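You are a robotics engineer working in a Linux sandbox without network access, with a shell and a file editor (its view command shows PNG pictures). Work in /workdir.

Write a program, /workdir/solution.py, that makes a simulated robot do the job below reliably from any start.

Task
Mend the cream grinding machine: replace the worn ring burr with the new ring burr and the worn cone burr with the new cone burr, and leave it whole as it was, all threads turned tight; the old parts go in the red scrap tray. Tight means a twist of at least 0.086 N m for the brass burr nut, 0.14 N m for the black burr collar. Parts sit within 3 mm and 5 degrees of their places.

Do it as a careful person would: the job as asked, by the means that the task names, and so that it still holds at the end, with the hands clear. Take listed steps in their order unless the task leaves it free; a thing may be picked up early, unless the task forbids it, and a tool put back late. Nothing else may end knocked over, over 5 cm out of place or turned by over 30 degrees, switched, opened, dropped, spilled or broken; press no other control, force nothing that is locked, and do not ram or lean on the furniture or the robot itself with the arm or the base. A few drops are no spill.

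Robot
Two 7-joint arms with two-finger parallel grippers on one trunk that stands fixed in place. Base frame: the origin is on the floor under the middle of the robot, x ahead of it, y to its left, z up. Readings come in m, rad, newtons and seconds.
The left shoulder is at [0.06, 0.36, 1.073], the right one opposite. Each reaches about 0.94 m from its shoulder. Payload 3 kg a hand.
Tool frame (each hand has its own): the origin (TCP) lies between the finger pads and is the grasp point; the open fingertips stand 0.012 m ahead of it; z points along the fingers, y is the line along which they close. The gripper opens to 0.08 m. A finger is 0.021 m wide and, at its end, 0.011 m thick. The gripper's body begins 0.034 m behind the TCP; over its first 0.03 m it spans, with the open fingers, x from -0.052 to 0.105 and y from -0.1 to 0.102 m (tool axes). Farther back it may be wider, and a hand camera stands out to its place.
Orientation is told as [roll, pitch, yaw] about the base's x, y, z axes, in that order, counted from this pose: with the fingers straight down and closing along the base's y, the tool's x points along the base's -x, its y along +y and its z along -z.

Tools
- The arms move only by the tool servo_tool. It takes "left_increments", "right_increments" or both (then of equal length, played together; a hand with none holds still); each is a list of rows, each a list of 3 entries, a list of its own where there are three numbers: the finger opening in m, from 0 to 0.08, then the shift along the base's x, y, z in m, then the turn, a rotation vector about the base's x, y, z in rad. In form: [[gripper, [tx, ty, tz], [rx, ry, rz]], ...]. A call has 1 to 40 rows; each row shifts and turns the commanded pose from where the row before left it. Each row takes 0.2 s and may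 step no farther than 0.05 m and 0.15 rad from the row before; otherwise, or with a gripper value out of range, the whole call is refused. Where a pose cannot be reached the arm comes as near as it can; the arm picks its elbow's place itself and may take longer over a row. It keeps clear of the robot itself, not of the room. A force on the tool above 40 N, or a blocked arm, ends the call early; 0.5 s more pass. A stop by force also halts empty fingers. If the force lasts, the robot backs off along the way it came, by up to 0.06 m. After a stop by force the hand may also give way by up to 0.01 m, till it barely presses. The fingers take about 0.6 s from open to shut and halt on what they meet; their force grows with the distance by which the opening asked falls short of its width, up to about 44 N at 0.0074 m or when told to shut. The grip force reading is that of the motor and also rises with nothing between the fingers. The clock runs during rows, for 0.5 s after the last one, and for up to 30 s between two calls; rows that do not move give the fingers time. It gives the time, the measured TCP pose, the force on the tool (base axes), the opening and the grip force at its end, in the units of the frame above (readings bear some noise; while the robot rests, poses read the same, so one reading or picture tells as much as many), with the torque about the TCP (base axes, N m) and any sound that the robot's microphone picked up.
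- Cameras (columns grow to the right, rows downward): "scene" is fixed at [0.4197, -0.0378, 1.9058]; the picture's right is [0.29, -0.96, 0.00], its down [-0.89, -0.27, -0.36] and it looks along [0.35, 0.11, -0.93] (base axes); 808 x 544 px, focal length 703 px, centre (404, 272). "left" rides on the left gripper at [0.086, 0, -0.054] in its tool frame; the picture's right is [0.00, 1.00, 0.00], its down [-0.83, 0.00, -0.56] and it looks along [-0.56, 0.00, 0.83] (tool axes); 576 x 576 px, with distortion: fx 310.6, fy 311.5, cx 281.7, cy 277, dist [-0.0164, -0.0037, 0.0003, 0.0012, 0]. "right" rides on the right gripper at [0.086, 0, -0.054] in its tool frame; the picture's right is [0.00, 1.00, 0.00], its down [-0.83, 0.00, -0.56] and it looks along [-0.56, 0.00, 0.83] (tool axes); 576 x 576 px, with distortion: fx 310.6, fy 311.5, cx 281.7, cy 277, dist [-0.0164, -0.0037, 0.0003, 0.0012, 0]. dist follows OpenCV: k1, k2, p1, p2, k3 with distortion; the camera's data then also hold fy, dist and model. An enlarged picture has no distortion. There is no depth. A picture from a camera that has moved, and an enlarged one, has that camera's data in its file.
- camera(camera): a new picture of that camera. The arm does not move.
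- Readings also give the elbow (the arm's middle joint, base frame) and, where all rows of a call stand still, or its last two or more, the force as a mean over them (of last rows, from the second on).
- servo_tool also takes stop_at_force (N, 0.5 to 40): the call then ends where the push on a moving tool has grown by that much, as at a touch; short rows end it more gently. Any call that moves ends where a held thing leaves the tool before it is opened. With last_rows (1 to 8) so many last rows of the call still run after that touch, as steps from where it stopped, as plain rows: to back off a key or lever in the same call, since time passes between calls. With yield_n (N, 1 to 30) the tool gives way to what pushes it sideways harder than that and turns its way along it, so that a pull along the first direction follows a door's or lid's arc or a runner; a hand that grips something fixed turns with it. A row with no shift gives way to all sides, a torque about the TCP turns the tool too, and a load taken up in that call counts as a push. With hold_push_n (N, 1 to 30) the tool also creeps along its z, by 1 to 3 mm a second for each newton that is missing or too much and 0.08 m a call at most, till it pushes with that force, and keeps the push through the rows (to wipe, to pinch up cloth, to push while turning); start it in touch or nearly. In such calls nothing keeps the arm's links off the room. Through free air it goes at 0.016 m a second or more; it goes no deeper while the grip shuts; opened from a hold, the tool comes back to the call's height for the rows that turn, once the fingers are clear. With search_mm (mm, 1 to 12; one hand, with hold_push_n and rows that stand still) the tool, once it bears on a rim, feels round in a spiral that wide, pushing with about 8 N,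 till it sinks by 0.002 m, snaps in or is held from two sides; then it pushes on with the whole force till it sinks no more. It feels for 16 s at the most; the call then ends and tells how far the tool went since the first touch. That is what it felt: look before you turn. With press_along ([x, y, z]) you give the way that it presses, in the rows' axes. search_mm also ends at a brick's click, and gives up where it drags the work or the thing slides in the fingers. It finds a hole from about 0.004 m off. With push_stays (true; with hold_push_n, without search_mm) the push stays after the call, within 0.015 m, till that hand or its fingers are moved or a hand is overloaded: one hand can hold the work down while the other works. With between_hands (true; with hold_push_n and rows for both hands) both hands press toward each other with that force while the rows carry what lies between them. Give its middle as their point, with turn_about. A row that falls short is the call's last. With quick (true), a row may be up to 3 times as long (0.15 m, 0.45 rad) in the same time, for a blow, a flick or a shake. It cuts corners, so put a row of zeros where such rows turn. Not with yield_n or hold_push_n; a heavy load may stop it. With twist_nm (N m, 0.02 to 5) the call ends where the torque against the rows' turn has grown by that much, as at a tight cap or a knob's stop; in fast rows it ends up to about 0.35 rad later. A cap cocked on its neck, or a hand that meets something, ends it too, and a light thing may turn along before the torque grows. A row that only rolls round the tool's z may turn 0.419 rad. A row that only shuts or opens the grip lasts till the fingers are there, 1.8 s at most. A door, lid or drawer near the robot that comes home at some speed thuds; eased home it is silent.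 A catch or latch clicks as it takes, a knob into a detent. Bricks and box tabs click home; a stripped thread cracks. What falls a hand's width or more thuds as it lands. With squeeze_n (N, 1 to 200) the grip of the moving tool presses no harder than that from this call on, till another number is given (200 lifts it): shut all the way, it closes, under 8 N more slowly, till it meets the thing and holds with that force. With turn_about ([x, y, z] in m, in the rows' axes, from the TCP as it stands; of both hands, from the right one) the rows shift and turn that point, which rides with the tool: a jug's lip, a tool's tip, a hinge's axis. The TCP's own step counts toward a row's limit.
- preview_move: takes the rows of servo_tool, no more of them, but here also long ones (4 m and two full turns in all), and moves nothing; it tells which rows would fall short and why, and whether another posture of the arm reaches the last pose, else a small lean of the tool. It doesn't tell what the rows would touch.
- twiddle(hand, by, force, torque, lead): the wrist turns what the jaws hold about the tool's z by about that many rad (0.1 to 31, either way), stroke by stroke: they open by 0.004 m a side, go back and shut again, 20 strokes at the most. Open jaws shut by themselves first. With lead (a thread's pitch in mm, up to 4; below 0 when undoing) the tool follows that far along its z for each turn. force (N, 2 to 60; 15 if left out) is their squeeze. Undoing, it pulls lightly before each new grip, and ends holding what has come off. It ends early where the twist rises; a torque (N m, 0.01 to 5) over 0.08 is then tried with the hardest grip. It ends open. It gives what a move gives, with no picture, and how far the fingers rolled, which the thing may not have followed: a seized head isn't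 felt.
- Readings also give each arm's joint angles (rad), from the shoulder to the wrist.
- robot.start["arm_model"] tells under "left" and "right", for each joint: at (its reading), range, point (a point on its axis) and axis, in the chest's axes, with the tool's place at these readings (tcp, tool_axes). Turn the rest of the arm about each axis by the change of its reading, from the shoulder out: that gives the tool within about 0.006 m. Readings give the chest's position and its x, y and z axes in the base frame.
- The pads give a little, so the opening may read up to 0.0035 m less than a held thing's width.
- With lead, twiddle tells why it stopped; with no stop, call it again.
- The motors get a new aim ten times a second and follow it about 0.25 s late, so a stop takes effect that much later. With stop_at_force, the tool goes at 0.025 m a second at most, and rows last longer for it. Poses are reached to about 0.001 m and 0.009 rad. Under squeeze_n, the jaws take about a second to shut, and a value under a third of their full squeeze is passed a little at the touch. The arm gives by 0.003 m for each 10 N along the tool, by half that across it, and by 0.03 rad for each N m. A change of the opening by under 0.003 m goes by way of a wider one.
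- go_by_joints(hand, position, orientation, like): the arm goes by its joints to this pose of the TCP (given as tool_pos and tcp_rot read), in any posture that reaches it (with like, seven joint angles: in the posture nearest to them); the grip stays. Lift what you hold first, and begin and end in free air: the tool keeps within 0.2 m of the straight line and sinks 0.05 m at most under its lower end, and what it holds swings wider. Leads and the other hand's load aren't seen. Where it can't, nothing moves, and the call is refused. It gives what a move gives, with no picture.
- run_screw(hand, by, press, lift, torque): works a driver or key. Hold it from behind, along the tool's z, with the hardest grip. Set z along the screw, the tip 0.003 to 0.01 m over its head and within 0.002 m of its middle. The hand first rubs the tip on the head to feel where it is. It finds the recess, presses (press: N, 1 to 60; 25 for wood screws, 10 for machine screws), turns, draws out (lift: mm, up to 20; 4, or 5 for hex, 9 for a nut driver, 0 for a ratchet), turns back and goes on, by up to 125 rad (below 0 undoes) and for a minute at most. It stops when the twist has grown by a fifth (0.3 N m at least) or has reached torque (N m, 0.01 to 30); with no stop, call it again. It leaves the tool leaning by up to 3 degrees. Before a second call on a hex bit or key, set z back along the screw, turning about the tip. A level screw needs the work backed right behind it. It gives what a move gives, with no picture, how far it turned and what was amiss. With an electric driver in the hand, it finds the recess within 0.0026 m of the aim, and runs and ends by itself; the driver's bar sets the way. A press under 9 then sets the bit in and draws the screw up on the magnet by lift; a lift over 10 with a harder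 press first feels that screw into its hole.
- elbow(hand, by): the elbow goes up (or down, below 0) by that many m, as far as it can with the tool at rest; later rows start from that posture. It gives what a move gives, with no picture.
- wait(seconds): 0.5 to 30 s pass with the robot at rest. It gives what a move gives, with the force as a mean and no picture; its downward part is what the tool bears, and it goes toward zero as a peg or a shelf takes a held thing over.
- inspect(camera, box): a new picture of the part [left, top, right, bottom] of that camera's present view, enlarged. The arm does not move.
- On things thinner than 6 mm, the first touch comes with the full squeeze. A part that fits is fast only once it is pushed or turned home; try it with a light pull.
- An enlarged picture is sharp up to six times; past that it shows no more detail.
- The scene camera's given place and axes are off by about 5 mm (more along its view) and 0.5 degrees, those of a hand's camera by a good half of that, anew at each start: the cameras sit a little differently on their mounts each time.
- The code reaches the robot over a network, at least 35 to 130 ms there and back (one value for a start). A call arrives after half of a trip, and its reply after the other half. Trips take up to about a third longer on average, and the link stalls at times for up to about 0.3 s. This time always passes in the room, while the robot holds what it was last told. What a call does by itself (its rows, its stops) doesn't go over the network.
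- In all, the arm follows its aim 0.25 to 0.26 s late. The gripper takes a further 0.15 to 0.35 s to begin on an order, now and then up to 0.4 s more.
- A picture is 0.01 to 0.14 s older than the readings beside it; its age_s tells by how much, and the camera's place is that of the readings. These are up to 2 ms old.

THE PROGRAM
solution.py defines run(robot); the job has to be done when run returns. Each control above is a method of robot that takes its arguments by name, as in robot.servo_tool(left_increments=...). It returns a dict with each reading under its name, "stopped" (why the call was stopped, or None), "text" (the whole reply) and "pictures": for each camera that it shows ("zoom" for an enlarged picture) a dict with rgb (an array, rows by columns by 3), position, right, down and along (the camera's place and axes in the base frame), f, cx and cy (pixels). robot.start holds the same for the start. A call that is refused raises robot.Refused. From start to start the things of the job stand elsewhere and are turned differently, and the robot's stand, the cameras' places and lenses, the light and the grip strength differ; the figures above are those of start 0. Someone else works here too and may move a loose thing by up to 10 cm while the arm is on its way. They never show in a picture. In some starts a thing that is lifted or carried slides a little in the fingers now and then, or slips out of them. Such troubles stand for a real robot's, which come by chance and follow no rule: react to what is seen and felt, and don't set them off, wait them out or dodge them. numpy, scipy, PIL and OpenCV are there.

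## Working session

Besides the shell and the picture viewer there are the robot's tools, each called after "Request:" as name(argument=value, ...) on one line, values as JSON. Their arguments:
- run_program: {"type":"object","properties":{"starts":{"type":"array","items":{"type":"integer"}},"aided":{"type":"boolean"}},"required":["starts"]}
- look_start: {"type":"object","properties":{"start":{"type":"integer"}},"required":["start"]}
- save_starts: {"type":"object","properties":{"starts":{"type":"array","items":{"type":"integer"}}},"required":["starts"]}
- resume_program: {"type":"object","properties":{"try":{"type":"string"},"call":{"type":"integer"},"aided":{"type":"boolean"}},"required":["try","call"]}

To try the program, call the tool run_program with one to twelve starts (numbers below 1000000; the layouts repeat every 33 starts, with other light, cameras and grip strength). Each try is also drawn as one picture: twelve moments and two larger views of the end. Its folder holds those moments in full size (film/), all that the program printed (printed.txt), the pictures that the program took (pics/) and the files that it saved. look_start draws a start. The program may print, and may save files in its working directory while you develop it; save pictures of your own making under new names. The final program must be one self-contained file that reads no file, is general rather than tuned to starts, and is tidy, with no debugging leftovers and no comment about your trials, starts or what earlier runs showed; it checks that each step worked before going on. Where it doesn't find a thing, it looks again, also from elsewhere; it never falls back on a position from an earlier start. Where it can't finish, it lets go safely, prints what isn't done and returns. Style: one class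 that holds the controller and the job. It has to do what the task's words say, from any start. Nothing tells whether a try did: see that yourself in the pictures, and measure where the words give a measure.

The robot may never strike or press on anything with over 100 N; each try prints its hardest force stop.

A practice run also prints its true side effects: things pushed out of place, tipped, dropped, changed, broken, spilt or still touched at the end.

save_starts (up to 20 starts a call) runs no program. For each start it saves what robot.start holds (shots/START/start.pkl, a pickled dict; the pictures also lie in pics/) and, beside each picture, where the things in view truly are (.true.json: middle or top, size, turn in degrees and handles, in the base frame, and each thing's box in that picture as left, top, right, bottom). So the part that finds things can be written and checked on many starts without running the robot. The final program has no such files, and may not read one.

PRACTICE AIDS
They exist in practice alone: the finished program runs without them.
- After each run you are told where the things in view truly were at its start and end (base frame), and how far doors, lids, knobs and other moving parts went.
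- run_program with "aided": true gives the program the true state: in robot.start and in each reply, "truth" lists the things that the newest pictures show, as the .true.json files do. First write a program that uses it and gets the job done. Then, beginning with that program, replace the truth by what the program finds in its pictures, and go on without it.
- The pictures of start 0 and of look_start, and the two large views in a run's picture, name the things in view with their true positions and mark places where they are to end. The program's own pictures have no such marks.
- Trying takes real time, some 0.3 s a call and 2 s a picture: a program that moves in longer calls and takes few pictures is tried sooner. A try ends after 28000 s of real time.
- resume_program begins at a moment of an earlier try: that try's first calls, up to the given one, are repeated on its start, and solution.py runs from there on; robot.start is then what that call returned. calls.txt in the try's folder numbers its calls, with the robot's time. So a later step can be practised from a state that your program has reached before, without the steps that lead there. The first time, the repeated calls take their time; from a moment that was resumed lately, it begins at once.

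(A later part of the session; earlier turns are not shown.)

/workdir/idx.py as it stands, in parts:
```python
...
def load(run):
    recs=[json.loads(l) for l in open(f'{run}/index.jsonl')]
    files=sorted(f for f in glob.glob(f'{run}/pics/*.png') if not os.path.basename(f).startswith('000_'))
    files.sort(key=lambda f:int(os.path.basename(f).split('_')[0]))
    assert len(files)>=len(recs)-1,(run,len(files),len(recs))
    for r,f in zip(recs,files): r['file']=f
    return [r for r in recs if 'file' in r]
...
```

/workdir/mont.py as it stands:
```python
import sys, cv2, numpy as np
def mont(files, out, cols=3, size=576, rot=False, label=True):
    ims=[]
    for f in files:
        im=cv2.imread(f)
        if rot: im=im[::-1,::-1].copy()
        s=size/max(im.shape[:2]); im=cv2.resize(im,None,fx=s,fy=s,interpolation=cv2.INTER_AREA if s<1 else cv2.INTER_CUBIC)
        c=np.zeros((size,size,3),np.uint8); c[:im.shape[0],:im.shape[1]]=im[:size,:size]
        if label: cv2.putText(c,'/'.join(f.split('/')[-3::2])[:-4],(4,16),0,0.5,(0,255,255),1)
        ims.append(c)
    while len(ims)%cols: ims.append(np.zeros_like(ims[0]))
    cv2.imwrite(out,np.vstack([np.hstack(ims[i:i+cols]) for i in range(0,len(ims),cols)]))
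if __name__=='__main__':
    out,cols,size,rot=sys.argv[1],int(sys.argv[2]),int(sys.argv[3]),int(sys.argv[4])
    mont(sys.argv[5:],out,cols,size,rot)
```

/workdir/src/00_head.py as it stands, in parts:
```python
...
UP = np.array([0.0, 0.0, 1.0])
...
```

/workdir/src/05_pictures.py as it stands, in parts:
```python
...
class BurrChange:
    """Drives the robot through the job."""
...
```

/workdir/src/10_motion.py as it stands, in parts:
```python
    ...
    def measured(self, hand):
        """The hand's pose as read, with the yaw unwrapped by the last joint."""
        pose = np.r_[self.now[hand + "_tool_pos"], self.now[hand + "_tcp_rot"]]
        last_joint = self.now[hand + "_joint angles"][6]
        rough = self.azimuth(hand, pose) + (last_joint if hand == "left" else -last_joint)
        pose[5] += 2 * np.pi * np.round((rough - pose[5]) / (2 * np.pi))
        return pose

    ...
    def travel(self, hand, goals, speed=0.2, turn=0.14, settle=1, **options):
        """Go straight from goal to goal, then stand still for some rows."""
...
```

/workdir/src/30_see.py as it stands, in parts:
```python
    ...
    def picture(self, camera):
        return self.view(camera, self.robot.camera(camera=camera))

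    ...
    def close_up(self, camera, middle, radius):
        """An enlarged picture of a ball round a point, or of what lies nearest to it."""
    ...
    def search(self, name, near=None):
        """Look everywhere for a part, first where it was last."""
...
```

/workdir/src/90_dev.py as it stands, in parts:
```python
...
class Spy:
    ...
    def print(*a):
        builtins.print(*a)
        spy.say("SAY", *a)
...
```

```bash
cd /workdir && grep -n "stopped in\|out of reach" runs/015_start117/log.txt | grep -v "as much as\|torque against" | cut -c1-420 | head; echo; for s in 99 100 103 104 105 114 126 129 131; do echo $s; grep -n "stopped in\|out of reach" runs/015_start$s/log.txt | grep -v "as much as\|torque against" | sed 's/ e\[.*w0/ w0/' | cut -c1-330 ; done
```

```text
416:  #296 532.8 fit>screw_down>roll l n19 p[0.7649, 0.007, 0.9048] e[0.9, -1.7, 0.9] r[0.007, 0.004, 1.092] F[-1.9, 1.7, 0.7] T0.09 w0.0202 g30.2 {'twist_nm': 0.066} stopped in row 3 (left hand): the torque grew by the amount asked; the commanded pose is now the measured one
421:  #301 541.3 fit>screw_down>tighten>roll l n28 p[0.7655, 0.0084, 0.9046] e[1.5, -0.3, -0.1] r[-0.007, -0.002, 1.215] F[-1.2, 0.2, 0.9] T-0.1 w0.02 g34.1 {'twist_nm': 0.16} stopped in row 8 (left hand): the torque grew by the amount asked; the commanded pose is now the measured one
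426:  #306 546.3 fit>screw_down>tighten>roll l n28 p[0.7654, 0.0079, 0.9045] e[1.4, -0.8, 0.0] r[0.002, 0.0, 1.431] F[-0.1, -0.2, 0.9] T-0.08 w0.0197 g34.3 {'twist_nm': 0.16} stopped in row 2 (left hand): the torque grew by the amount asked; the commanded pose is now the measured one
471:  #336 588.5 fit>feel_round l n2 p[0.7649, 0.0093, 0.8879] e[-0.5, 0.9, -7.9] r[-0.007, 0.0, -0.463] F[-0.79, 0.82, 4.03] T0.0 w0.0451 g30.3 {'hold_push_n': 8, 'search_mm': 3} the left tool went since the first touch: [-0.0005, 0.0003, -0.0079] | stopped in row 2 (left hand): it sank and bears again, or is held from two sides; the commanded pose is now the measured one
525:  #377 654.7 fit>screw_down>roll l n19 p[0.7652, 0.0092, 0.8874] e[-0.1, 0.3, 1.4] r[0.002, 0.002, -0.199] F[-0.4, 1.7, -0.6] T0.03 w0.0591 g30.3 {'twist_nm': 0.10200000000000001} stopped in row 7 (left hand): the torque grew by the amount asked; the commanded pose is now the measured one
530:  #382 662.1 fit>screw_down>tighten>roll l n28 p[0.7656, 0.0087, 0.8877] e[0.3, -0.2, 0.6] r[0.0, 0.004, 1.334] F[-0.6, 0.2, -1.0] T-0.09 w0.0592 g33.8 {'twist_nm': 0.22} stopped in row 5 (left hand): the torque grew by the amount asked; the commanded pose is now the measured one
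535:  #387 667.6 fit>screw_down>tighten>roll l n28 p[0.7657, 0.0089, 0.8877] e[0.4, -0.0, 0.3] r[-0.002, 0.004, 1.419] F[-0.4, 1.2, 0.3] T-0.19 w0.059 g33.2 {'twist_nm': 0.22} stopped in row 3 (left hand): the torque grew by the amount asked; the commanded pose is now the measured one
710:  #462 814.8 fit>screw_down>roll l n19 p[0.7647, 0.009, 0.8885] e[-0.6, 0.1, 1.0] r[0.002, 0.0, -0.209] F[-0.3, 1.5, 0.8] T-0.01 w0.0591 g30.1 {'twist_nm': 0.10200000000000001} stopped in row 7 (left hand): the torque grew by the amount asked; the commanded pose is now the measured one
715:  #467 822.3 fit>screw_down>tighten>roll l n28 p[0.7655, 0.0088, 0.8888] e[0.2, -0.1, 0.6] r[0.0, 0.0, 1.347] F[-0.8, 1.1, 0.0] T-0.2 w0.0591 g33.8 {'twist_nm': 0.22} stopped in row 4 (left hand): the torque grew by the amount asked; the commanded pose is now the measured one
720:  #472 828.2 fit>screw_down>tighten>roll l n28 p[0.7655, 0.0096, 0.8882] e[0.2, 0.7, -0.3] r[0.0, 0.0, 1.415] F[0.8, 0.6, -0.4] T-0.17 w0.0591 g33.6 {'twist_nm': 0.22} stopped in row 3 (left hand): the torque grew by the amount asked; the commanded pose is now the measured one

99
420:  #276 480.3 fit>feel_round l n2 p[0.7608, 0.0601, 0.8929] w0.0197 g27.7 {'hold_push_n': 8, 'search_mm': 3} the left tool went since the first touch: [-0.0007, 0.0004, 0.0] | stopped in row 2 (left hand): it sank and bears again, or is held from two sides; the commanded pose is now the measured one
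489:  #332 589.7 fit>screw_down>roll l n19 p[0.7622, 0.0607, 0.9055] w0.0199 g27.8 {'twist_nm': 0.066} stopped in row 3 (left hand): the torque grew by the amount asked; the commanded pose is now the measured one
494:  #337 598.1 fit>screw_down>tighten>roll l n28 p[0.762, 0.06, 0.9059] w0.02 g28.0 {'twist_nm': 0.16} stopped in row 12 (left hand): the torque grew by the amount asked; the commanded pose is now the measured one
499:  #342 603.4 fit>screw_down>tighten>roll l n28 p[0.7619, 0.0606, 0.9055] w0.0199 g28.1 {'twist_nm': 0.16} stopped in row 2 (left hand): the torque grew by the amount asked; the commanded pose is now the measured one
593:  #409 707.9 fit>screw_down>roll l n19 p[0.7626, 0.06, 0.8888] w0.0591 g28.1 {'twist_nm': 0.10200000000000001} stopped in row 7 (left hand): the torque grew by the amount asked; the commanded pose is now the measured one
598:  #414 715.8 fit>screw_down>tighten>roll l n28 p[0.7619, 0.0604, 0.8888] w0.0591 g28.1 {'twist_nm': 0.22} stopped in row 4 (left hand): the torque grew by the amount asked; the commanded pose is now the measured one
603:  #419 721.8 fit>screw_down>tighten>roll l n28 p[0.762, 0.0609, 0.8893] w0.0591 g27.7 {'twist_nm': 0.22} stopped in row 3 (left hand): the torque grew by the amount asked; the commanded pose is now the measured one
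751:  #451 784.9 fetch>place_machine>look_at_machine>go l n26 p[0.8069, 0.0653, 0.9572] w0.0801 g0.1  left hand out of reach, approached as far as the arm can: row 12 (row 12: the arm is stretched; short by 0.002 m and 0.14 rad)
755:  #454 787.1 fetch>place_machine>look_at_machine>go l n21 p[0.7977, 0.0672, 0.9565] w0.0801 g0.1  left hand out of reach, approached as far as the arm can: row 3 (row 3: the arm is stretched; short by 0.001 m and 0.07 rad)
1075:  #539 978.7 find>search>viewpoints>look_over>go l n15 p[0.7627, 0.0506, 0.9815] w0.0799 g0.0  left hand out of reach, approached as far as the arm can: row 4 (row 4: the arm is stretched; short by 0.003 m and 0.035 rad)
1201:  #563 1034.5 fetch>place_machine>look_at_machine>go l n26 p[0.8046, 0.0651, 0.9556] w0.0799 g0.1  left hand out of reach, approached as far as the arm can: row 12 (row 12: the arm is stretched; short by 0.001 m and 0.07 rad)
1205:  #566 1036.8 fetch>place_machine>look_at_machine>go l n20 p[0.7971, 0.0661, 0.956] w0.0799 g0.2  left hand out of reach, approached as far as the arm can: row 3 (row 3: the arm is stretched; short by 0.002 m and 0.14 rad)
1332:  #598 1114.1 find>search>viewpoints>look_over>go l n15 p[0.7703, 0.0702, 0.9826] w0.0799 g0.1  left hand out of reach, approached as far as the arm can: row 4 (row 4: the arm is stretched; short by 0.003 m and 0.035 rad)
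1445:  #622 1166.6 fetch>place_machine>look_at_machine>go l n26 p[0.8079, 0.066, 0.956] w0.0799 g0.0  left hand out of reach, approached as far as the arm can: row 12 (row 12: the arm is stretched; short by 0.003 m and 0.14 rad)
1449:  #625 1168.8 fetch>place_machine>look_at_machine>go l n21 p[0.7993, 0.0687, 0.956] w0.0799 g0.0  left hand out of reach, approached as far as the arm can: row 3 (row 3: the arm is stretched; short by 0.002 m and 0.14 rad)
100
461:  #300 548.9 fit>screw_down>roll l n19 p[0.7128, 0.0102, 0.9036] w0.0204 g23.2 {'twist_nm': 0.066} stopped in row 3 (left hand): the torque grew by the amount asked; the commanded pose is now the measured one
466:  #305 556.4 fit>screw_down>tighten>roll l n28 p[0.7129, 0.0103, 0.9037] w0.0197 g22.9 {'twist_nm': 0.16} stopped in row 8 (left hand): the torque grew by the amount asked; the commanded pose is now the measured one
471:  #310 561.4 fit>screw_down>tighten>roll l n28 p[0.7127, 0.0098, 0.9033] w0.0201 g23.1 {'twist_nm': 0.16} stopped in row 3 (left hand): the torque grew by the amount asked; the commanded pose is now the measured one
566:  #378 672.5 fit>screw_down>roll r n19 p[0.7128, 0.0098, 0.8872] w0.0596 g23.0 {'twist_nm': 0.10200000000000001} stopped in row 7 (right hand): the torque grew by the amount asked; the commanded pose is now the measured one
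571:  #383 681.4 fit>screw_down>tighten>roll r n28 p[0.7131, 0.0104, 0.8873] w0.0597 g22.8 {'twist_nm': 0.22} stopped in row 7 (right hand): the torque grew by the amount asked; the commanded pose is now the measured one
576:  #388 687.1 fit>screw_down>tighten>roll r n28 p[0.7134, 0.0109, 0.8878] w0.0593 g23.0 {'twist_nm': 0.22} stopped in row 3 (right hand): the torque grew by the amount asked; the commanded pose is now the measured one
103
467:  #321 580.1 fit>screw_down>roll r n19 p[0.7637, -0.039, 0.9046] w0.0202 g27.6 {'twist_nm': 0.066} stopped in row 2 (right hand): the torque grew by the amount asked; the commanded pose is now the measured one
472:  #326 589.0 fit>screw_down>tighten>roll r n28 p[0.7623, -0.04, 0.9045] w0.0198 g35.8 {'twist_nm': 0.16} stopped in row 11 (right hand): the torque grew by the amount asked; the commanded pose is now the measured one
477:  #331 596.4 fit>screw_down>tighten>roll r n28 p[0.7629, -0.0399, 0.9046] w0.0201 g36.2 {'twist_nm': 0.16} stopped in row 8 (right hand): the torque grew by the amount asked; the commanded pose is now the measured one
557:  #385 684.7 fit>feel_round r n2 p[0.7635, -0.0392, 0.8872] w0.0453 g28.4 {'hold_push_n': 8, 'search_mm': 3} the right tool went since the first touch: [0.0009, 0.0003, 0.0] | stopped in row 2 (right hand): it sank and bears again, or is held from two sides; the commanded pose is now the measured one
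609:  #424 752.9 fit>screw_down>roll r n19 p[0.7629, -0.0395, 0.8869] w0.059 g27.8 {'twist_nm': 0.10200000000000001} stopped in row 7 (right hand): the torque grew by the amount asked; the commanded pose is now the measured one
614:  #429 760.5 fit>screw_down>tighten>roll r n28 p[0.7627, -0.0399, 0.8871] w0.059 g35.9 {'twist_nm': 0.22} stopped in row 5 (right hand): the torque grew by the amount asked; the commanded pose is now the measured one
619:  #434 766.9 fit>screw_down>tighten>roll r n28 p[0.7633, -0.0393, 0.8877] w0.0587 g35.9 {'twist_nm': 0.22} stopped in row 3 (right hand): the torque grew by the amount asked; the commanded pose is now the measured one
681:  #471 823.0 viewpoints>look_over>go r n36 p[0.8289, -0.2921, 0.9642] w0.0804 g0.0  right hand out of reach, approached as far as the arm can: row 13 (row 13: the arm is stretched; short by 0.001 m and 0.052 rad)
104
347:  #225 413.6 fit>feel_round l n2 p[0.7124, -0.0895, 0.894] w0.0194 g26.1 {'hold_push_n': 8, 'search_mm': 3} the left tool went since the first touch: [-0.001, 0.0006, -0.0001] | stopped in row 2 (left hand): it sank and bears again, or is held from two sides; the commanded pose is now the measured one
421:  #286 532.7 fit>screw_down>roll l n19 p[0.7124, -0.0906, 0.9047] w0.0201 g25.6 {'twist_nm': 0.066} stopped in row 3 (left hand): the torque grew by the amount asked; the commanded pose is now the measured one
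426:  #291 548.5 fit>screw_down>tighten>roll l n28 p[0.712, -0.0906, 0.9046] w0.02 g25.8 {'twist_nm': 0.16} stopped in row 28 (left hand): the torque grew by the amount asked; the commanded pose is now the measured one
431:  #296 554.0 fit>screw_down>tighten>roll l n28 p[0.7127, -0.0906, 0.9042] w0.0201 g25.7 {'twist_nm': 0.16} stopped in row 2 (left hand): the torque grew by the amount asked; the commanded pose is now the measured one
477:  #327 599.7 fit>feel_round l n2 p[0.7125, -0.0901, 0.8882] w0.0452 g25.7 {'hold_push_n': 8, 'search_mm': 3} the left tool went since the first touch: [-0.0009, 0.0008, 0.0004] | stopped in row 2 (left hand): it sank and bears again, or is held from two sides; the commanded pose is now the measured one
527:  #364 662.9 fit>screw_down>roll l n19 p[0.7125, -0.09, 0.8897] w0.0591 g25.9 {'twist_nm': 0.10200000000000001} stopped in row 7 (left hand): the torque grew by the amount asked; the commanded pose is now the measured one
532:  #369 670.4 fit>screw_down>tighten>roll l n28 p[0.7127, -0.09, 0.8898] w0.0592 g26.1 {'twist_nm': 0.22} stopped in row 5 (left hand): the torque grew by the amount asked; the commanded pose is now the measured one
537:  #374 676.2 fit>screw_down>tighten>roll l n28 p[0.7128, -0.0899, 0.8899] w0.0591 g26.0 {'twist_nm': 0.22} stopped in row 3 (left hand): the torque grew by the amount asked; the commanded pose is now the measured one
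1068:  #567 1025.9 fit>screw_down>roll r n19 p[0.7126, -0.09, 0.8906] w0.0593 g26.2 {'twist_nm': 0.10200000000000001} stopped in row 7 (right hand): the torque grew by the amount asked; the commanded pose is now the measured one
1073:  #572 1034.2 fit>screw_down>tighten>roll r n28 p[0.7128, -0.0901, 0.8905] w0.0591 g25.9 {'twist_nm': 0.22} stopped in row 6 (right hand): the torque grew by the amount asked; the commanded pose is now the measured one
1078:  #577 1040.3 fit>screw_down>tighten>roll r n28 p[0.713, -0.0901, 0.8915] w0.0591 g25.9 {'twist_nm': 0.22} stopped in row 3 (right hand): the torque grew by the amount asked; the commanded pose is now the measured one
105
68:  #37 52.1 mend>survey>go r n18 p[0.7489, -0.0815, 1.0839] w0.0798 g0.1  right hand out of reach, approached as far as the arm can: row 5 (row 5: the arm is stretched; short by 0.005 m and 0.07 rad)
459:  #320 580.0 fit>screw_down>roll r n19 p[0.7659, -0.0384, 0.9039] w0.0199 g29.3 {'twist_nm': 0.066} stopped in row 3 (right hand): the torque grew by the amount asked; the commanded pose is now the measured one
464:  #325 587.0 fit>screw_down>tighten>roll r n28 p[0.7632, -0.0401, 0.9037] w0.0197 g38.0 {'twist_nm': 0.16} stopped in row 6 (right hand): the torque grew by the amount asked; the commanded pose is now the measured one
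469:  #330 593.6 fit>screw_down>tighten>roll r n28 p[0.7637, -0.0397, 0.9042] w0.0196 g37.7 {'twist_nm': 0.16} stopped in row 4 (right hand): the torque grew by the amount asked; the commanded pose is now the measured one
538:  #375 661.7 fit>go r n13 p[0.6752, 0.117, 0.8085] w0.0067 g0.1  stopped in row 2 (right hand): the held thing left the tool; the commanded pose is now the measured one
634:  #441 773.4 fit>screw_down>roll r n19 p[0.7633, -0.0387, 0.8879] w0.0591 g29.8 {'twist_nm': 0.10200000000000001} stopped in row 7 (right hand): the torque grew by the amount asked; the commanded pose is now the measured one
639:  #446 781.3 fit>screw_down>tighten>roll r n28 p[0.7638, -0.0396, 0.8879] w0.0588 g37.8 {'twist_nm': 0.22} stopped in row 4 (right hand): the torque grew by the amount asked; the commanded pose is now the measured one
644:  #451 789.1 fit>screw_down>tighten>roll r n28 p[0.7636, -0.0397, 0.8881] w0.0589 g37.4 {'twist_nm': 0.22} stopped in row 7 (right hand): the torque grew by the amount asked; the commanded pose is now the measured one
696:  #486 839.2 viewpoints>look_over>go r n18 p[0.804, -0.1416, 0.9877] w0.0798 g0.0  right hand out of reach, approached as far as the arm can: row 8 (row 8: the arm is stretched; short by 0.016 m and 0.14 rad)
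114
19:  #12 15.3 survey>calibrate>go l n16 p[0.7474, 0.0641, 1.055] w0.0798 g0.1  left hand out of reach, approached as far as the arm can: row 6 (row 6: the arm is stretched; short by 0.006 m and 0.122 rad)
126
460:  #312 553.7 fit>screw_down>roll l n19 p[0.7126, 0.0095, 0.9065] w0.0201 g28.5 {'twist_nm': 0.066} stopped in row 3 (left hand): the torque grew by the amount asked; the commanded pose is now the measured one
465:  #317 562.0 fit>screw_down>tighten>roll l n28 p[0.7125, 0.0094, 0.9065] w0.0199 g35.3 {'twist_nm': 0.16} stopped in row 9 (left hand): the torque grew by the amount asked; the commanded pose is now the measured one
470:  #322 567.2 fit>screw_down>tighten>roll l n28 p[0.7127, 0.0096, 0.9065] w0.0197 g35.4 {'twist_nm': 0.16} stopped in row 3 (left hand): the torque grew by the amount asked; the commanded pose is now the measured one
517:  #354 621.9 fit>feel_round l n2 p[0.7121, 0.0104, 0.8874] w0.0453 g28.3 {'hold_push_n': 8, 'search_mm': 3} the left tool went since the first touch: [-0.0007, 0.0007, 0.0] | stopped in row 2 (left hand): it sank and bears again, or is held from two sides; the commanded pose is now the measured one
573:  #397 697.8 fit>screw_down>roll r n19 p[0.7141, 0.0086, 0.887] w0.059 g27.8 {'twist_nm': 0.10200000000000001} stopped in row 7 (right hand): the torque grew by the amount asked; the commanded pose is now the measured one
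578:  #402 705.0 fit>screw_down>tighten>roll r n28 p[0.7129, 0.0097, 0.8863] w0.0591 g35.0 {'twist_nm': 0.22} stopped in row 4 (right hand): the torque grew by the amount asked; the commanded pose is now the measured one
583:  #407 710.6 fit>screw_down>tighten>roll r n28 p[0.7129, 0.0097, 0.8864] w0.0591 g35.0 {'twist_nm': 0.22} stopped in row 3 (right hand): the torque grew by the amount asked; the commanded pose is now the measured one
631:  #440 763.7 fit>feel_round l n2 p[0.7118, 0.0103, 0.9351] w0.0574 g27.0 {'hold_push_n': 8, 'search_mm': 3} the left tool went since the first touch: [-0.0016, 0.0006, 0.0005] | stopped in row 2 (left hand): it sank and bears again, or is held from two sides; the commanded pose is now the measured one
129
426:  #295 524.7 fit>screw_down>roll r n19 p[0.763, -0.0403, 0.9043] w0.0201 g21.7 {'twist_nm': 0.066} stopped in row 3 (right hand): the torque grew by the amount asked; the commanded pose is now the measured one
431:  #300 536.0 fit>screw_down>tighten>roll r n28 p[0.7632, -0.0399, 0.9042] w0.0203 g22.4 {'twist_nm': 0.16} stopped in row 19 (right hand): the torque grew by the amount asked; the commanded pose is now the measured one
436:  #305 543.0 fit>screw_down>tighten>roll r n28 p[0.7629, -0.04, 0.9042] w0.0198 g22.3 {'twist_nm': 0.16} stopped in row 6 (right hand): the torque grew by the amount asked; the commanded pose is now the measured one
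559:  #390 682.7 fit>screw_down>roll r n19 p[0.7633, -0.0403, 0.8883] w0.0589 g21.9 {'twist_nm': 0.10200000000000001} stopped in row 7 (right hand): the torque grew by the amount asked; the commanded pose is now the measured one
564:  #395 689.7 fit>screw_down>tighten>roll r n28 p[0.7634, -0.0399, 0.8884] w0.0589 g21.9 {'twist_nm': 0.22} stopped in row 4 (right hand): the torque grew by the amount asked; the commanded pose is now the measured one
569:  #400 695.2 fit>screw_down>tighten>roll r n28 p[0.7629, -0.0404, 0.8886] w0.0591 g21.9 {'twist_nm': 0.22} stopped in row 3 (right hand): the torque grew by the amount asked; the commanded pose is now the measured one
622:  #436 743.4 viewpoints>look_over>go r n14 p[0.7803, -0.086, 0.9973] w0.0802 g0.1  right hand out of reach, approached as far as the arm can: row 3 (row 3: the arm is stretched; short by 0.015 m and 0.087 rad)
640:  #445 764.6 viewpoints>look_over>go r n36 p[0.8308, -0.2919, 0.9655] w0.0802 g0.1  right hand out of reach, approached as far as the arm can: row 13 (row 13: the arm is stretched; short by 0.001 m and 0.07 rad)
131
66:  #37 52.2 survey>calibrate>go r n25 p[0.7545, -0.036, 1.0951] w0.0804 g0.0  right hand out of reach, approached as far as the arm can: row 3 (row 3: the arm is stretched; short by 0.004 m and 0.14 rad)
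71:  #39 54.0 mend>survey>go r n18 p[0.7477, -0.0664, 1.0876] w0.0804 g0.0  right hand out of reach, approached as far as the arm can: row 4 (row 4: the arm is stretched; short by 0.005 m and 0.07 rad)
274:  #188 332.7 put_down>set_down>go r n33 p[0.7507, -0.0175, 0.9367] w0.0 g17.7  stopped in row 7 (right hand): the held thing left the tool; the commanded pose is now the measured one cpu2.2
```

```bash
cd /workdir && python3 mont.py v/a.png 4 400 0 shots/{1,2,3,4,5,6,7,8,9,10,11,32}/pics/000_scene.png && python3 -c "
import cv2,numpy as np
im=cv2.imread('v/a.png'); cv2.imwrite('v/a.png',np.vstack([im[k*400:k*400+272] for k in range(3)]))"; python3 - <<'EOF'
import json,glob
for i in range(40):
    T={}
    for c in ['scene','left','right']:
        for t in json.load(open(f'/workdir/shots/{i}/pics/000_{c}.true.json'))['things']: T[t['name']]=t
    o=[(n,t.get('centre'),t.get('size')) for n,t in T.items() if not any(w in n for w in('burr','hopper','scrap','machine','shirt'))]
    if o: print(i,o)
EOF
```

```text
(no output)
```

View /workdir/v/a.png

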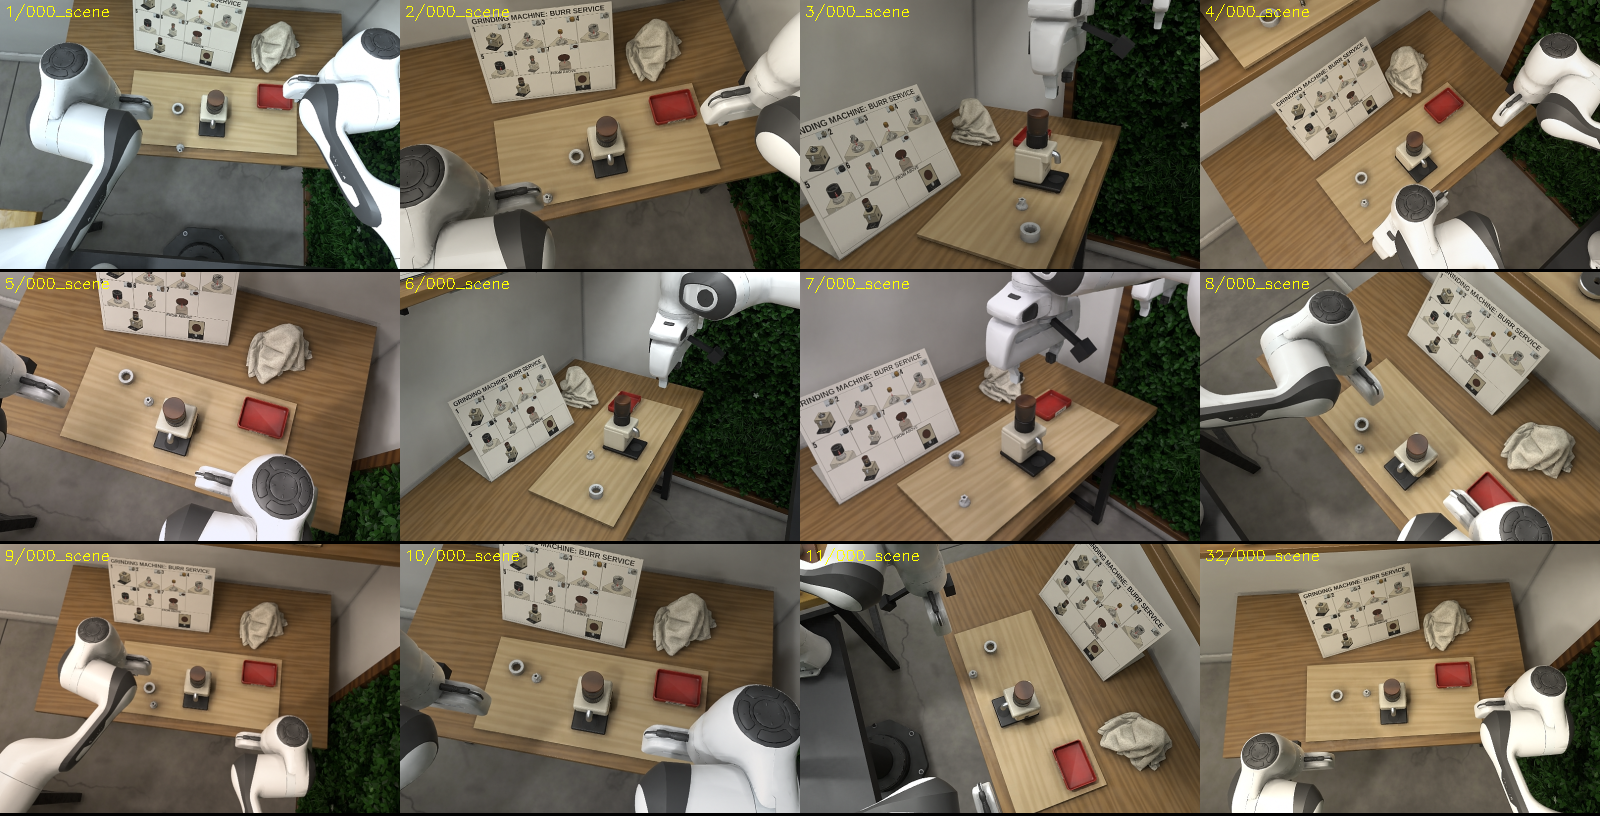

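```bash
cd /workdir && cat runs/015_start*/log.txt | grep -o "stopped in row [0-9]* ([a-z]* hand): [a-z A-Z']*\|stopped[^|]*N[^|]*" | sed 's/row [0-9]*//; s/left\|right//' | sort | uniq -c | sort -rn | cut -c1-200; grep -n "hardest\|40" runs/015_start117/printed.txt | head -3; python3 - <<'EOF'
import re
for l in open('/workdir/runs/015_start117/log.txt'):
    m=re.search(r' F\[(.*?)\]',l)
    if m:
        F=[float(x) for x in m[1].split(',')]
        if max(map(abs,F))>7 or 'changed by' in l and 'feel ' not in l: print(l[:260].rstrip())
EOF
grep -n "place_machine\|'seat'" runs/015_start117/log.txt | grep locate | cut -c1-170
```

```text
    235 stopped in  ( hand): the force on the tool changed by as much as was asked
     57 stopped in  ( hand): the torque grew by the amount asked
      7 stopped in  ( hand): it sank and bears again
      3 stopped in  ( hand): the held thing left the tool
      1 stopped in  ( hand): the force on the tool passed its limit at 40 N (the readings are from after the stop); the commanded pose is now the measured one
  #87 139.3 fetch>lift_off>unscrew>comes_free>feel l n4 p[0.7632, 0.0092, 0.8922] e[0.2, -0.4, -6.6] r[0.002, 0.003, 1.441] F[-7.2, 0.4, 0.7] T-0.03 w0.0588 g30.0 {'stop_at_force': 5.0} stopped in row 4 (left hand): the force on the tool changed by as much as
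  #147 251.1 fetch>lift_off>unscrew>roll l n17 p[0.7629, 0.0062, 0.9068] e[-0.1, -3.3, 0.7] r[0.0, 0.002, 1.44] F[-8.5, 1.3, 0.9] T0.01 w0.0201 g29.6
  #148 252.5 fetch>lift_off>unscrew>comes_free>feel l n4 p[0.7629, 0.0062, 0.9067] e[-0.1, -3.3, -5.4] r[0.004, 0.002, 1.445] F[-7.9, 3.2, 1.7] T0.03 w0.0201 g29.8 {'stop_at_force': 5.0} stopped in row 4 (left hand): the force on the tool changed by as much as
  #149 253.4 fetch>lift_off>unscrew>comes_free l n2 p[0.763, 0.0062, 0.9067] e[-0.0, -3.3, 0.6] r[0.005, 0.002, 1.445] F[-8.9, 0.5, 1.5] T0.03 w0.0201 g29.8
  #153 263.9 fetch>lift_off>unscrew>roll l n17 p[0.7637, 0.0062, 0.9068] e[0.7, -3.3, -0.2] r[0.003, -0.002, 1.438] F[-8.8, 0.7, 0.5] T0.04 w0.02 g28.8
  #155 266.4 fetch>lift_off>unscrew>comes_free l n2 p[0.7628, 0.0061, 0.9067] e[-0.2, -3.4, -0.3] r[0.003, -0.002, 1.438] F[-7.3, -0.1, 1.4] T-0.04 w0.02 g28.9
  #159 276.6 fetch>lift_off>unscrew>roll l n17 p[0.7637, 0.0057, 0.9067] e[0.7, -3.8, -1.1] r[0.001, -0.004, 1.434] F[-8.2, -1.3, 1.0] T0.03 w0.0203 g29.6
  #160 277.9 fetch>lift_off>unscrew>comes_free>feel l n4 p[0.7634, 0.0057, 0.9066] e[0.4, -3.8, -7.2] r[0.003, -0.002, 1.434] F[-8.8, 0.6, 1.2] T0.04 w0.0203 g29.7 {'stop_at_force': 5.0} stopped in row 3 (left hand): the force on the tool changed by as much as
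  #161 278.8 fetch>lift_off>unscrew>comes_free l n2 p[0.7636, 0.0057, 0.9067] e[0.6, -3.8, -1.1] r[0.005, -0.002, 1.435] F[-8.4, -1.2, -0.2] T0.03 w0.0203 g29.4
  #165 290.4 fetch>lift_off>unscrew>roll l n17 p[0.7634, 0.0064, 0.9089] e[0.4, -3.1, 0.2] r[0.004, 0.002, 1.44] F[-8.4, 2.5, 1.1] T0.0 w0.0201 g30.1
  #167 292.7 fetch>lift_off>unscrew>comes_free l n2 p[0.7635, 0.0064, 0.9089] e[0.5, -3.1, 0.2] r[0.005, 0.002, 1.438] F[-8.0, 1.0, 0.5] T0.04 w0.0201 g29.8
  #171 303.5 fetch>lift_off>unscrew>roll l n17 p[0.7638, 0.0064, 0.9093] e[0.8, -3.1, -0.2] r[0.005, 0.002, 1.436] F[-8.1, 2.1, 1.6] T0.0 w0.02 g28.8
  #177 316.5 fetch>lift_off>unscrew>roll l n17 p[0.7639, 0.0071, 0.9109] e[0.9, -2.4, 0.5] r[0.007, 0.004, 1.435] F[-8.9, 1.3, 1.9] T0.01 w0.0197 g29.5
  #178 318.1 fetch>lift_off>unscrew>comes_free>feel l n4 p[0.7638, 0.007, 0.9109] e[0.8, -2.5, -5.5] r[0.009, 0.003, 1.44] F[-7.4, 1.9, 0.9] T0.03 w0.0197 g30.0 {'stop_at_force': 5.0} stopped in row 4 (left hand): the force on the tool changed by as much as wa
  #179 319.0 fetch>lift_off>unscrew>comes_free l n2 p[0.7637, 0.007, 0.9108] e[0.7, -2.5, 0.4] r[0.005, 0.002, 1.436] F[-9.3, 2.2, 1.3] T0.01 w0.0197 g29.7
177:      locate ['seat', 'shaft', 'cone', 'nut', 'ring'] (0.0015, 0.0003, 0.0001) foot [0.7634 0.0103 0.7518] moved [0.4 0.7 0.1] lean 0.0 seen 0.83 [('worn ring burr', 
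209:      locate ['seat', 'shaft', 'cone', 'nut'] (0.0015, 0.0003, 0.0001) foot [0.763  0.0095 0.7515] moved [-0.4 -0.7 -0.2] lean 0.0 seen 0.86 [('brass burr nut', [0.76
288:      locate ['seat', 'shaft', 'cone'] (0.0015, 0.0003, 0.0001) foot [0.7643 0.0089 0.7518] moved [ 1.3 -0.6  0.1] lean 0.0 seen 0.81 [('worn cone burr', [0.764, 0.00
317:      locate ['seat', 'shaft'] (0.0015, 0.0003, 0.0001) foot [0.7638 0.0088 0.7516] moved [-0.5 -0.1 -0.1] lean 0.0 seen 0.85 
357:      locate ['seat', 'shaft', 'cone'] (0.0015, 0.0003, 0.0001) foot [0.764  0.0087 0.7516] moved [ 0.2 -0.2 -0.1] lean 0.0 seen 0.82 [('new cone burr', [0.764, 0.008
444:      locate ['seat', 'shaft', 'cone', 'nut'] (0.0015, 0.0003, 0.0001) foot [0.7653 0.009  0.7515] moved [ 1.3  0.3 -0.2] lean 0.0 seen 0.89 [('brass burr nut', [0.76
485:      locate ['seat', 'shaft', 'cone', 'nut', 'ring'] (0.0015, 0.0003, 0.0001) foot [0.7653 0.0089 0.7515] moved [ 0.1 -0.  -0.2] lean 0.0 seen 0.89 [('new ring burr'
1059:      locate ['seat', 'shaft', 'cone', 'nut', 'ring'] (0.0015, 0.0003, 0.0001) foot [0.765  0.0088 0.7517] moved [-0.4 -0.1  0. ] lean 0.0 seen 0.42 [('new ring burr
1063:      locate ['seat', 'shaft', 'cone', 'nut', 'ring'] (0.005, 0.0003, 0.0001) foot [0.7584 0.0035 0.7517] moved [-7.  -5.5 -0. ] lean 0.0 seen 0.48 [('new ring burr'
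1067:      locate ['seat', 'shaft', 'cone', 'nut', 'ring'] (0.035, 0.0003, 0.0001) foot [ 0.7613 -0.0001  0.7517] moved [-4.1 -9.1  0. ] lean 0.0 seen 0.48 [('new ring bu
1071:      locate ['seat', 'shaft', 'cone', 'nut', 'ring'] (0.0015, 0.0003, 0.0001) foot [0.765  0.0085 0.7517] moved [-0.3 -0.4 -0. ] lean 0.0 seen 0.4 [('new ring burr'
```

```bash
cd /workdir && cat > c.sh <<'EOF'
#!/bin/bash
# c.sh run first last : compact log lines between two call numbers
f=$(ls -d runs/$1 | tail -1)/log.txt
awk -v a=$2 -v b=$3 '/^  #/{n=substr($1,2)+0} n>=a && n<=b' $f | sed -E "s/(fetch|put_down|lift_off|fit|set_down|pick|find)>([a-z_]+>[a-z_])/\2/; s/(fetch|put_down|lift_off|fit|set_down|pick|find)>([a-z_]+>[a-z_])/\2/; s/>set_fingers//; s/>close_up//; s/; the commanded pose is now the measured one//; s/the force on the tool changed by as much as was asked/F/; s/the torque grew by the amount asked/T/; s/stopped in row/row/; s/ \((left|right) hand\)//; s/\{.*\} //; s/, /,/g; s/\(0\.[0-9]*,0\.[0-9]*,0\.[0-9]*\) foot/foot/; s/ burr//g; s/^ +//" | cut -c1-${W:-200}
EOF
chmod +x c.sh; ./c.sh 015_start117 141 152; n=$(grep "passed its limit" runs/015_start117/log.txt | awk '{print substr($1,2)}'); ./c.sh 015_start117 $((n-4)) $((n+3)); sed -n 145,148p runs/015_start117/calls.txt | cut -c1-300
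```

```text
#141 238.6 unscrew>comes_free>feel l n4 p[0.7632,0.0098,0.9061] e[3.2,-1.0,-5.2] r[0.003,-0.009,1.442] F[0.4,0.0,1.3] T0.02 w0.0198 g34.2 row 4: F; the commanded pose now lies on the row's line,as far
#142 239.6 unscrew>comes_free l n2 p[0.7632,0.0098,0.9061] e[3.2,-1.0,0.8] r[0.003,-0.009,1.442] F[-2.3,3.8,2.8] T0.02 w0.0198 g34.1  
#143 241.5 unscrew>regrip>release l n1 p[0.7632,0.0098,0.9061] e[3.2,-1.0,0.8] r[0.003,-0.009,1.44] F[-0.09,0.09,-0.07] T0.02 w0.0321 g0.0  
#144 242.2 unscrew>regrip l n1 p[0.7662,0.0077,0.9054] e[3.2,-1.8,0.1] r[0.0,0.003,1.44] F[-0.5,0.0,0.8] T-0.02 w0.0321 g0.0  
#145 245.8 unscrew>regrip>roll l n15 p[0.7658,0.0072,0.9059] e[2.8,-2.3,0.6] r[0.002,0.002,2.368] F[0.4,-0.5,0.0] T-0.01 w0.0321 g0.1  
#146 247.2 unscrew>regrip>grip l n1 p[0.7658,0.0071,0.9059] e[2.8,-2.4,0.6] r[0.002,0.002,2.37] F[-0.26,0.21,0.05] T0.02 w0.0201 g30.0 
#147 251.1 unscrew>roll l n17 p[0.7629,0.0062,0.9068] e[-0.1,-3.3,0.7] r[0.0,0.002,1.44] F[-8.5,1.3,0.9] T0.01 w0.0201 g29.6  
#148 252.5 unscrew>comes_free>feel l n4 p[0.7629,0.0062,0.9067] e[-0.1,-3.3,-5.4] r[0.004,0.002,1.445] F[-7.9,3.2,1.7] T0.03 w0.0201 g29.8 row 4: F; the commanded pose now lies on the row's line,as fa
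#149 253.4 unscrew>comes_free l n2 p[0.763,0.0062,0.9067] e[-0.0,-3.3,0.6] r[0.005,0.002,1.445] F[-8.9,0.5,1.5] T0.03 w0.0201 g29.8  
#150 255.0 unscrew>regrip>release l n1 p[0.7628,0.0062,0.9066] e[-0.2,-3.3,0.5] r[0.004,0.002,1.447] F[-0.3,0.37,0.11] T-0.02 w0.032 g0.0  
#151 258.6 unscrew>regrip>roll l n15 p[0.7664,0.0079,0.9054] e[3.4,-1.6,-0.7] r[0.0,0.003,2.363] F[-0.7,-0.1,-0.4] T0.03 w0.032 g0.0  
#152 260.0 unscrew>regrip>grip l n1 p[0.7657,0.0072,0.9058] e[2.7,-2.3,-0.3] r[0.0,0.003,2.363] F[-1.22,-0.98,0.21] T0.03 w0.02 g29.0 
#605 1055.3 close_on r n1 p[0.754,-0.0381,0.8855] e[-0.8,0.3,1.0] r[0.003,-0.803,1.55] F[0.12,-0.1,0.08] T-0.01 w0.08 g0.1  
#606 1057.1 pick>close_on r n6 p[0.7526,-0.0389,0.9464] e[-1.5,-0.3,1.0] r[-0.007,-0.81,1.555] F[-0.39,0.52,0.11] T-0.03 w0.08 g0.1  
#607 PIC 112 right zoom look_at
locate ['collar'] foot [ 0.754  -0.0268  0.8973] moved [-0.4 -2.8  1.4] lean 148.4 seen 0.81 [('black collar',[0.765,0.009,0.885],0.866,0)]
-> has_colour ['collar'] True
-> look_at ['right','collar'] True
SAY stopped: the collar did not get to the machine
#608 1058.3 _run_code>withdraw>go l n2 p[0.4787,0.4014,1.1048] e[-1.1,1.4,1.8] r[-0.002,0.0,0.004] F[0.06,-0.04,-0.04] T0.02 w0.08 g0.0  
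#609 1059.3 _run_code>withdraw>go r n15 p[0.7386,-0.0589,0.958] e[258.8,341.1,-145.0] r[-0.005,-0.763,1.462] F[0.5,-0.1,-0.2] T0.05 w0.08 g0.0  the right forearm leant on something,up to 61 N | row 3:
SAY not done: the collar to the machine,the hopper to the machine
145 245.8 s servo_tool
146 247.2 s servo_tool
147 251.1 s servo_tool
148 252.5 s servo_tool
```

```bash
cd /workdir && ls runs/015_start117/film | tail -5; W=420 ./c.sh 015_start117 609 609 | head -1; grep -l "leant" runs/*/log.txt runs/*/printed.txt; grep -h "leant" runs/*/log.txt | cut -c1-60; python3 mont.py v/a.png 2 640 0 $(ls runs/015_start117/film/* | tail -4)
```

```text
07_515s.png
08_669s.png
09_787s.png
10_927s.png
11_1059s.png
#609 1059.3 _run_code>withdraw>go r n15 p[0.7386,-0.0589,0.958] e[258.8,341.1,-145.0] r[-0.005,-0.763,1.462] F[0.5,-0.1,-0.2] T0.05 w0.08 g0.0  the right forearm leant on something,up to 61 N | row 3: the force on the tool passed its limit at 40 N (the readings are from after the stop)
runs/015_start117/log.txt
  #609 1059.3 _run_code>withdraw>go r n15 p[0.7386, -0.0589,
```

View /workdir/v/a.png

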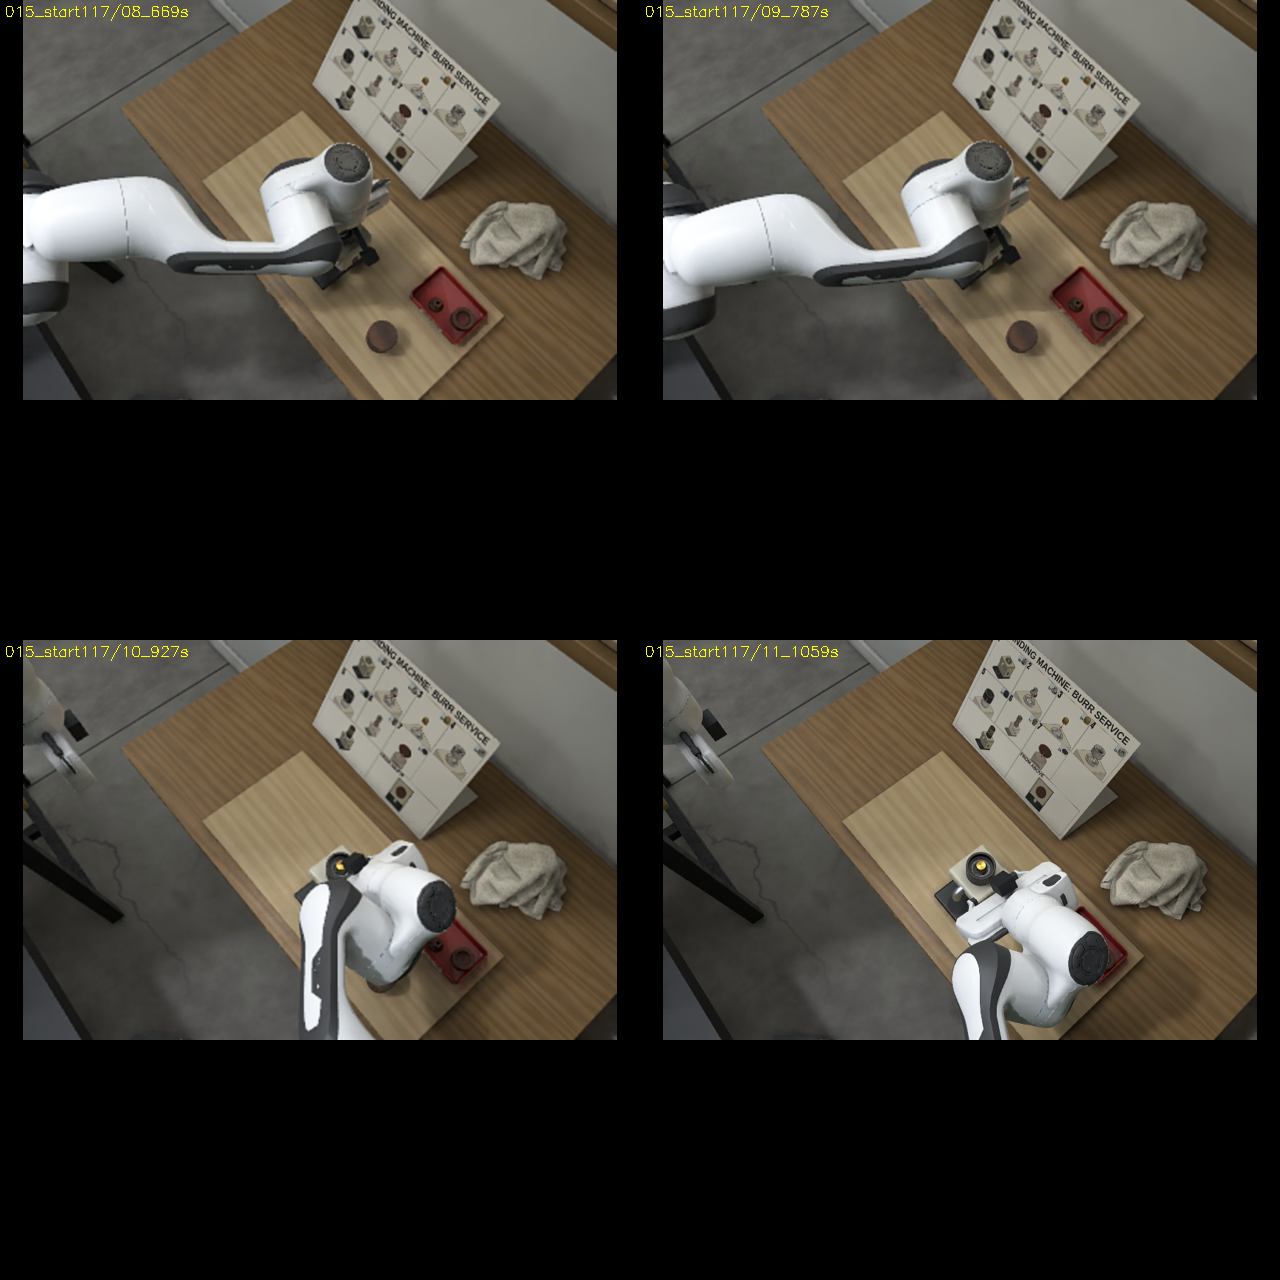

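```bash
cd /workdir && cat > e9.py <<'EOF'

def run(robot):
    import pickle
    np.set_printoptions(precision=3, suppress=True, linewidth=200)
    j = BurrChange(robot)
    def show(tag, h):
        print(tag, h, j.measured(h), 'elbow', j.now[h + '_elbow'], 'q', j.now[h + '_joint angles'])
    j.travel('right', j.rest['right']); show('rest', 'right')
    out = []
    for yaw in (0.0, 0.4, 0.8, 1.2, -0.4, -0.8, -1.2, -1.57, -3.14):
        j.opening['left'] = 0.066
        j.travel('left', np.array([0.62, 0.2, 1.02, 0, 0, yaw]), settle=2)
        view = j.close_up('scene', j.measured('left')[:3] + 0.07 * UP, 0.16)
        out.append((view, j.measured('left')))
    pickle.dump(out, open('hand.pkl', 'wb'))
    j.travel('left', j.rest['left'])
    for pitch, yaw in ((0, 1.55), (-0.3, 1.55), (-0.6, 1.55), (-0.8, 1.55), (0, 1.55), (0.6, 1.55), (0, 0.4), (0.6, 0.4), (-0.6, 0.4), (0, 0.4)):
        s = j.travel('right', np.array([0.68, -0.1, 1.0, 0, pitch, yaw])); show(s, 'right')
    j.travel('right', j.rest['right']); show('rest', 'right')
    j.travel('right', np.array([0.55, -0.3, 1.1, 0, 0, -1.0]), settle=2)
    pickle.dump([j.picture('right'), j.picture('scene')], open('wall.pkl', 'wb'))
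    j.travel('right', np.array([0.55, -0.3, 1.1, 0, 0, 0.0]), settle=2)
    pickle.dump([j.picture('right')], open('wall2.pkl', 'wb'))
EOF
cat src/00_head.py src/05_pictures.py src/10_motion.py src/20_plan.py src/30_see.py src/40_job.py e9.py > solution.py; python3 -c "
import json
for i in (3,6,7): print(json.load(open(f'shots/{i}/pics/000_scene.json')))"
```

```text
{'position': [0.4779, 0.8521, 1.3167], 'right': [-0.9124, -0.4094, 0.0], 'down': [-0.1677, 0.3736, -0.9123], 'along': [0.3735, -0.8323, -0.4095], 'f': 747.3, 'cx': 404.0, 'cy': 272.0, 'age_s': 0.031}
{'position': [0.3415, 0.9327, 1.666], 'right': [-0.8842, -0.4671, 0.0], 'down': [-0.2685, 0.5082, -0.8183], 'along': [0.3822, -0.7236, -0.5748], 'f': 747.3, 'cx': 404.0, 'cy': 272.0, 'age_s': 0.037}
{'position': [0.19, 0.6357, 1.5574], 'right': [-0.7049, -0.7093, 0.0], 'down': [-0.4266, 0.4239, -0.7989], 'along': [0.5667, -0.5632, -0.6014], 'f': 747.3, 'cx': 404.0, 'cy': 272.0, 'age_s': 0.065}
```

Request:
run_program(starts=[7], aided=true)

```text
start 7: the program ran to its end; ended at 58 s after 36 calls; force stops 0; side effects: none; picture: runs/016_start7/film.png
truly, at the start (base frame, m): new cone burr middle [0.7, 0.257, 0.764], turned -103.0 degrees; new ring burr middle [0.836, 0.172, 0.764], turned -38.0 degrees; bean hopper middle [0.713, 0.01, 0.923], turned -90.0 degrees; black burr collar middle [0.713, 0.01, 0.885], turned -90.0 degrees; walnut hopper lid middle [0.713, 0.01, 0.955], turned -90.0 degrees; scrap top [0.808, -0.235, 0.756], turned -90.0 degrees
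truly, at the end (base frame, m): new cone burr middle [0.7, 0.257, 0.764], turned -103.0 degrees; new ring burr middle [0.836, 0.172, 0.764], turned -38.0 degrees; bean hopper middle [0.713, 0.01, 0.923], turned -90.0 degrees; black burr collar middle [0.713, 0.01, 0.885], turned -90.0 degrees; walnut hopper lid middle [0.713, 0.01, 0.955], turned -90.0 degrees; scrap top [0.808, -0.235, 0.756], turned -90.0 degrees; red scrap tray middle [0.808, -0.235, 0.765], turned -90.0 degrees
rest right [ 0.48  -0.4    1.103  0.     0.     0.   ] elbow [0.0072, -0.3696, 1.3977] q [0.047, -0.412, -0.127, 2.41, -0.056, 1.143, -0.047]
None right [ 0.679 -0.1    1.    -0.002  0.004  1.552] elbow [0.256, -0.2898, 1.3231] q [0.316, 0.438, 0.096, 1.649, -0.051, 1.056, -1.124]
None right [ 0.68  -0.1    1.     0.    -0.297  1.548] elbow [0.2516, -0.3092, 1.3329] q [0.168, 0.398, 0.194, 1.759, 0.258, 0.901, -1.356]
None right [ 0.681 -0.101  1.     0.    -0.6    1.55 ] elbow [0.2538, -0.3325, 1.333] q [0.009, 0.394, 0.314, 1.826, 0.621, 0.845, -1.66]
None right [ 0.681 -0.1    1.     0.002 -0.796  1.551] elbow [0.2596, -0.3447, 1.331] q [-0.091, 0.415, 0.386, 1.845, 0.848, 0.869, -1.857]
None right [ 0.679 -0.1    1.    -0.002  0.002  1.551] elbow [0.2569, -0.2892, 1.3237] q [0.3, 0.442, 0.115, 1.648, -0.059, 1.054, -1.119]
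None right [ 0.68  -0.1    1.    -0.004  0.598  1.546] elbow [0.28, -0.2259, 1.2722] q [0.553, 0.66, -0.016, 1.302, -0.489, 1.532, -0.899]
None right [ 0.68  -0.1    1.     0.    -0.002  0.396] elbow [0.2499, -0.272, 1.3223] q [0.469, 0.442, -0.086, 1.646, 0.042, 1.054, -0.024]
out of reach right [ 0.681 -0.099  0.999  0.002  0.538  0.398] elbow [0.3504, -0.2361, 1.1561] q [0.419, 1.058, -0.065, 0.559, 0.049, 2.063, -0.014]
None right [ 0.68  -0.101  1.001 -0.002 -0.595  0.398] elbow [0.2109, -0.2913, 1.3528] q [0.456, 0.279, -0.054, 2.135, 0.061, 0.134, -0.047]
None right [ 0.679 -0.101  1.001 -0.002  0.003  0.4  ] elbow [0.2493, -0.2692, 1.3219] q [0.489, 0.442, -0.108, 1.644, 0.049, 1.063, -0.033]
rest right [ 0.479 -0.4    1.102 -0.002 -0.002  0.   ] elbow [0.0059, -0.4, 1.391] q [0.264, -0.433, -0.323, 2.412, -0.148, 1.145, 0.03]
```

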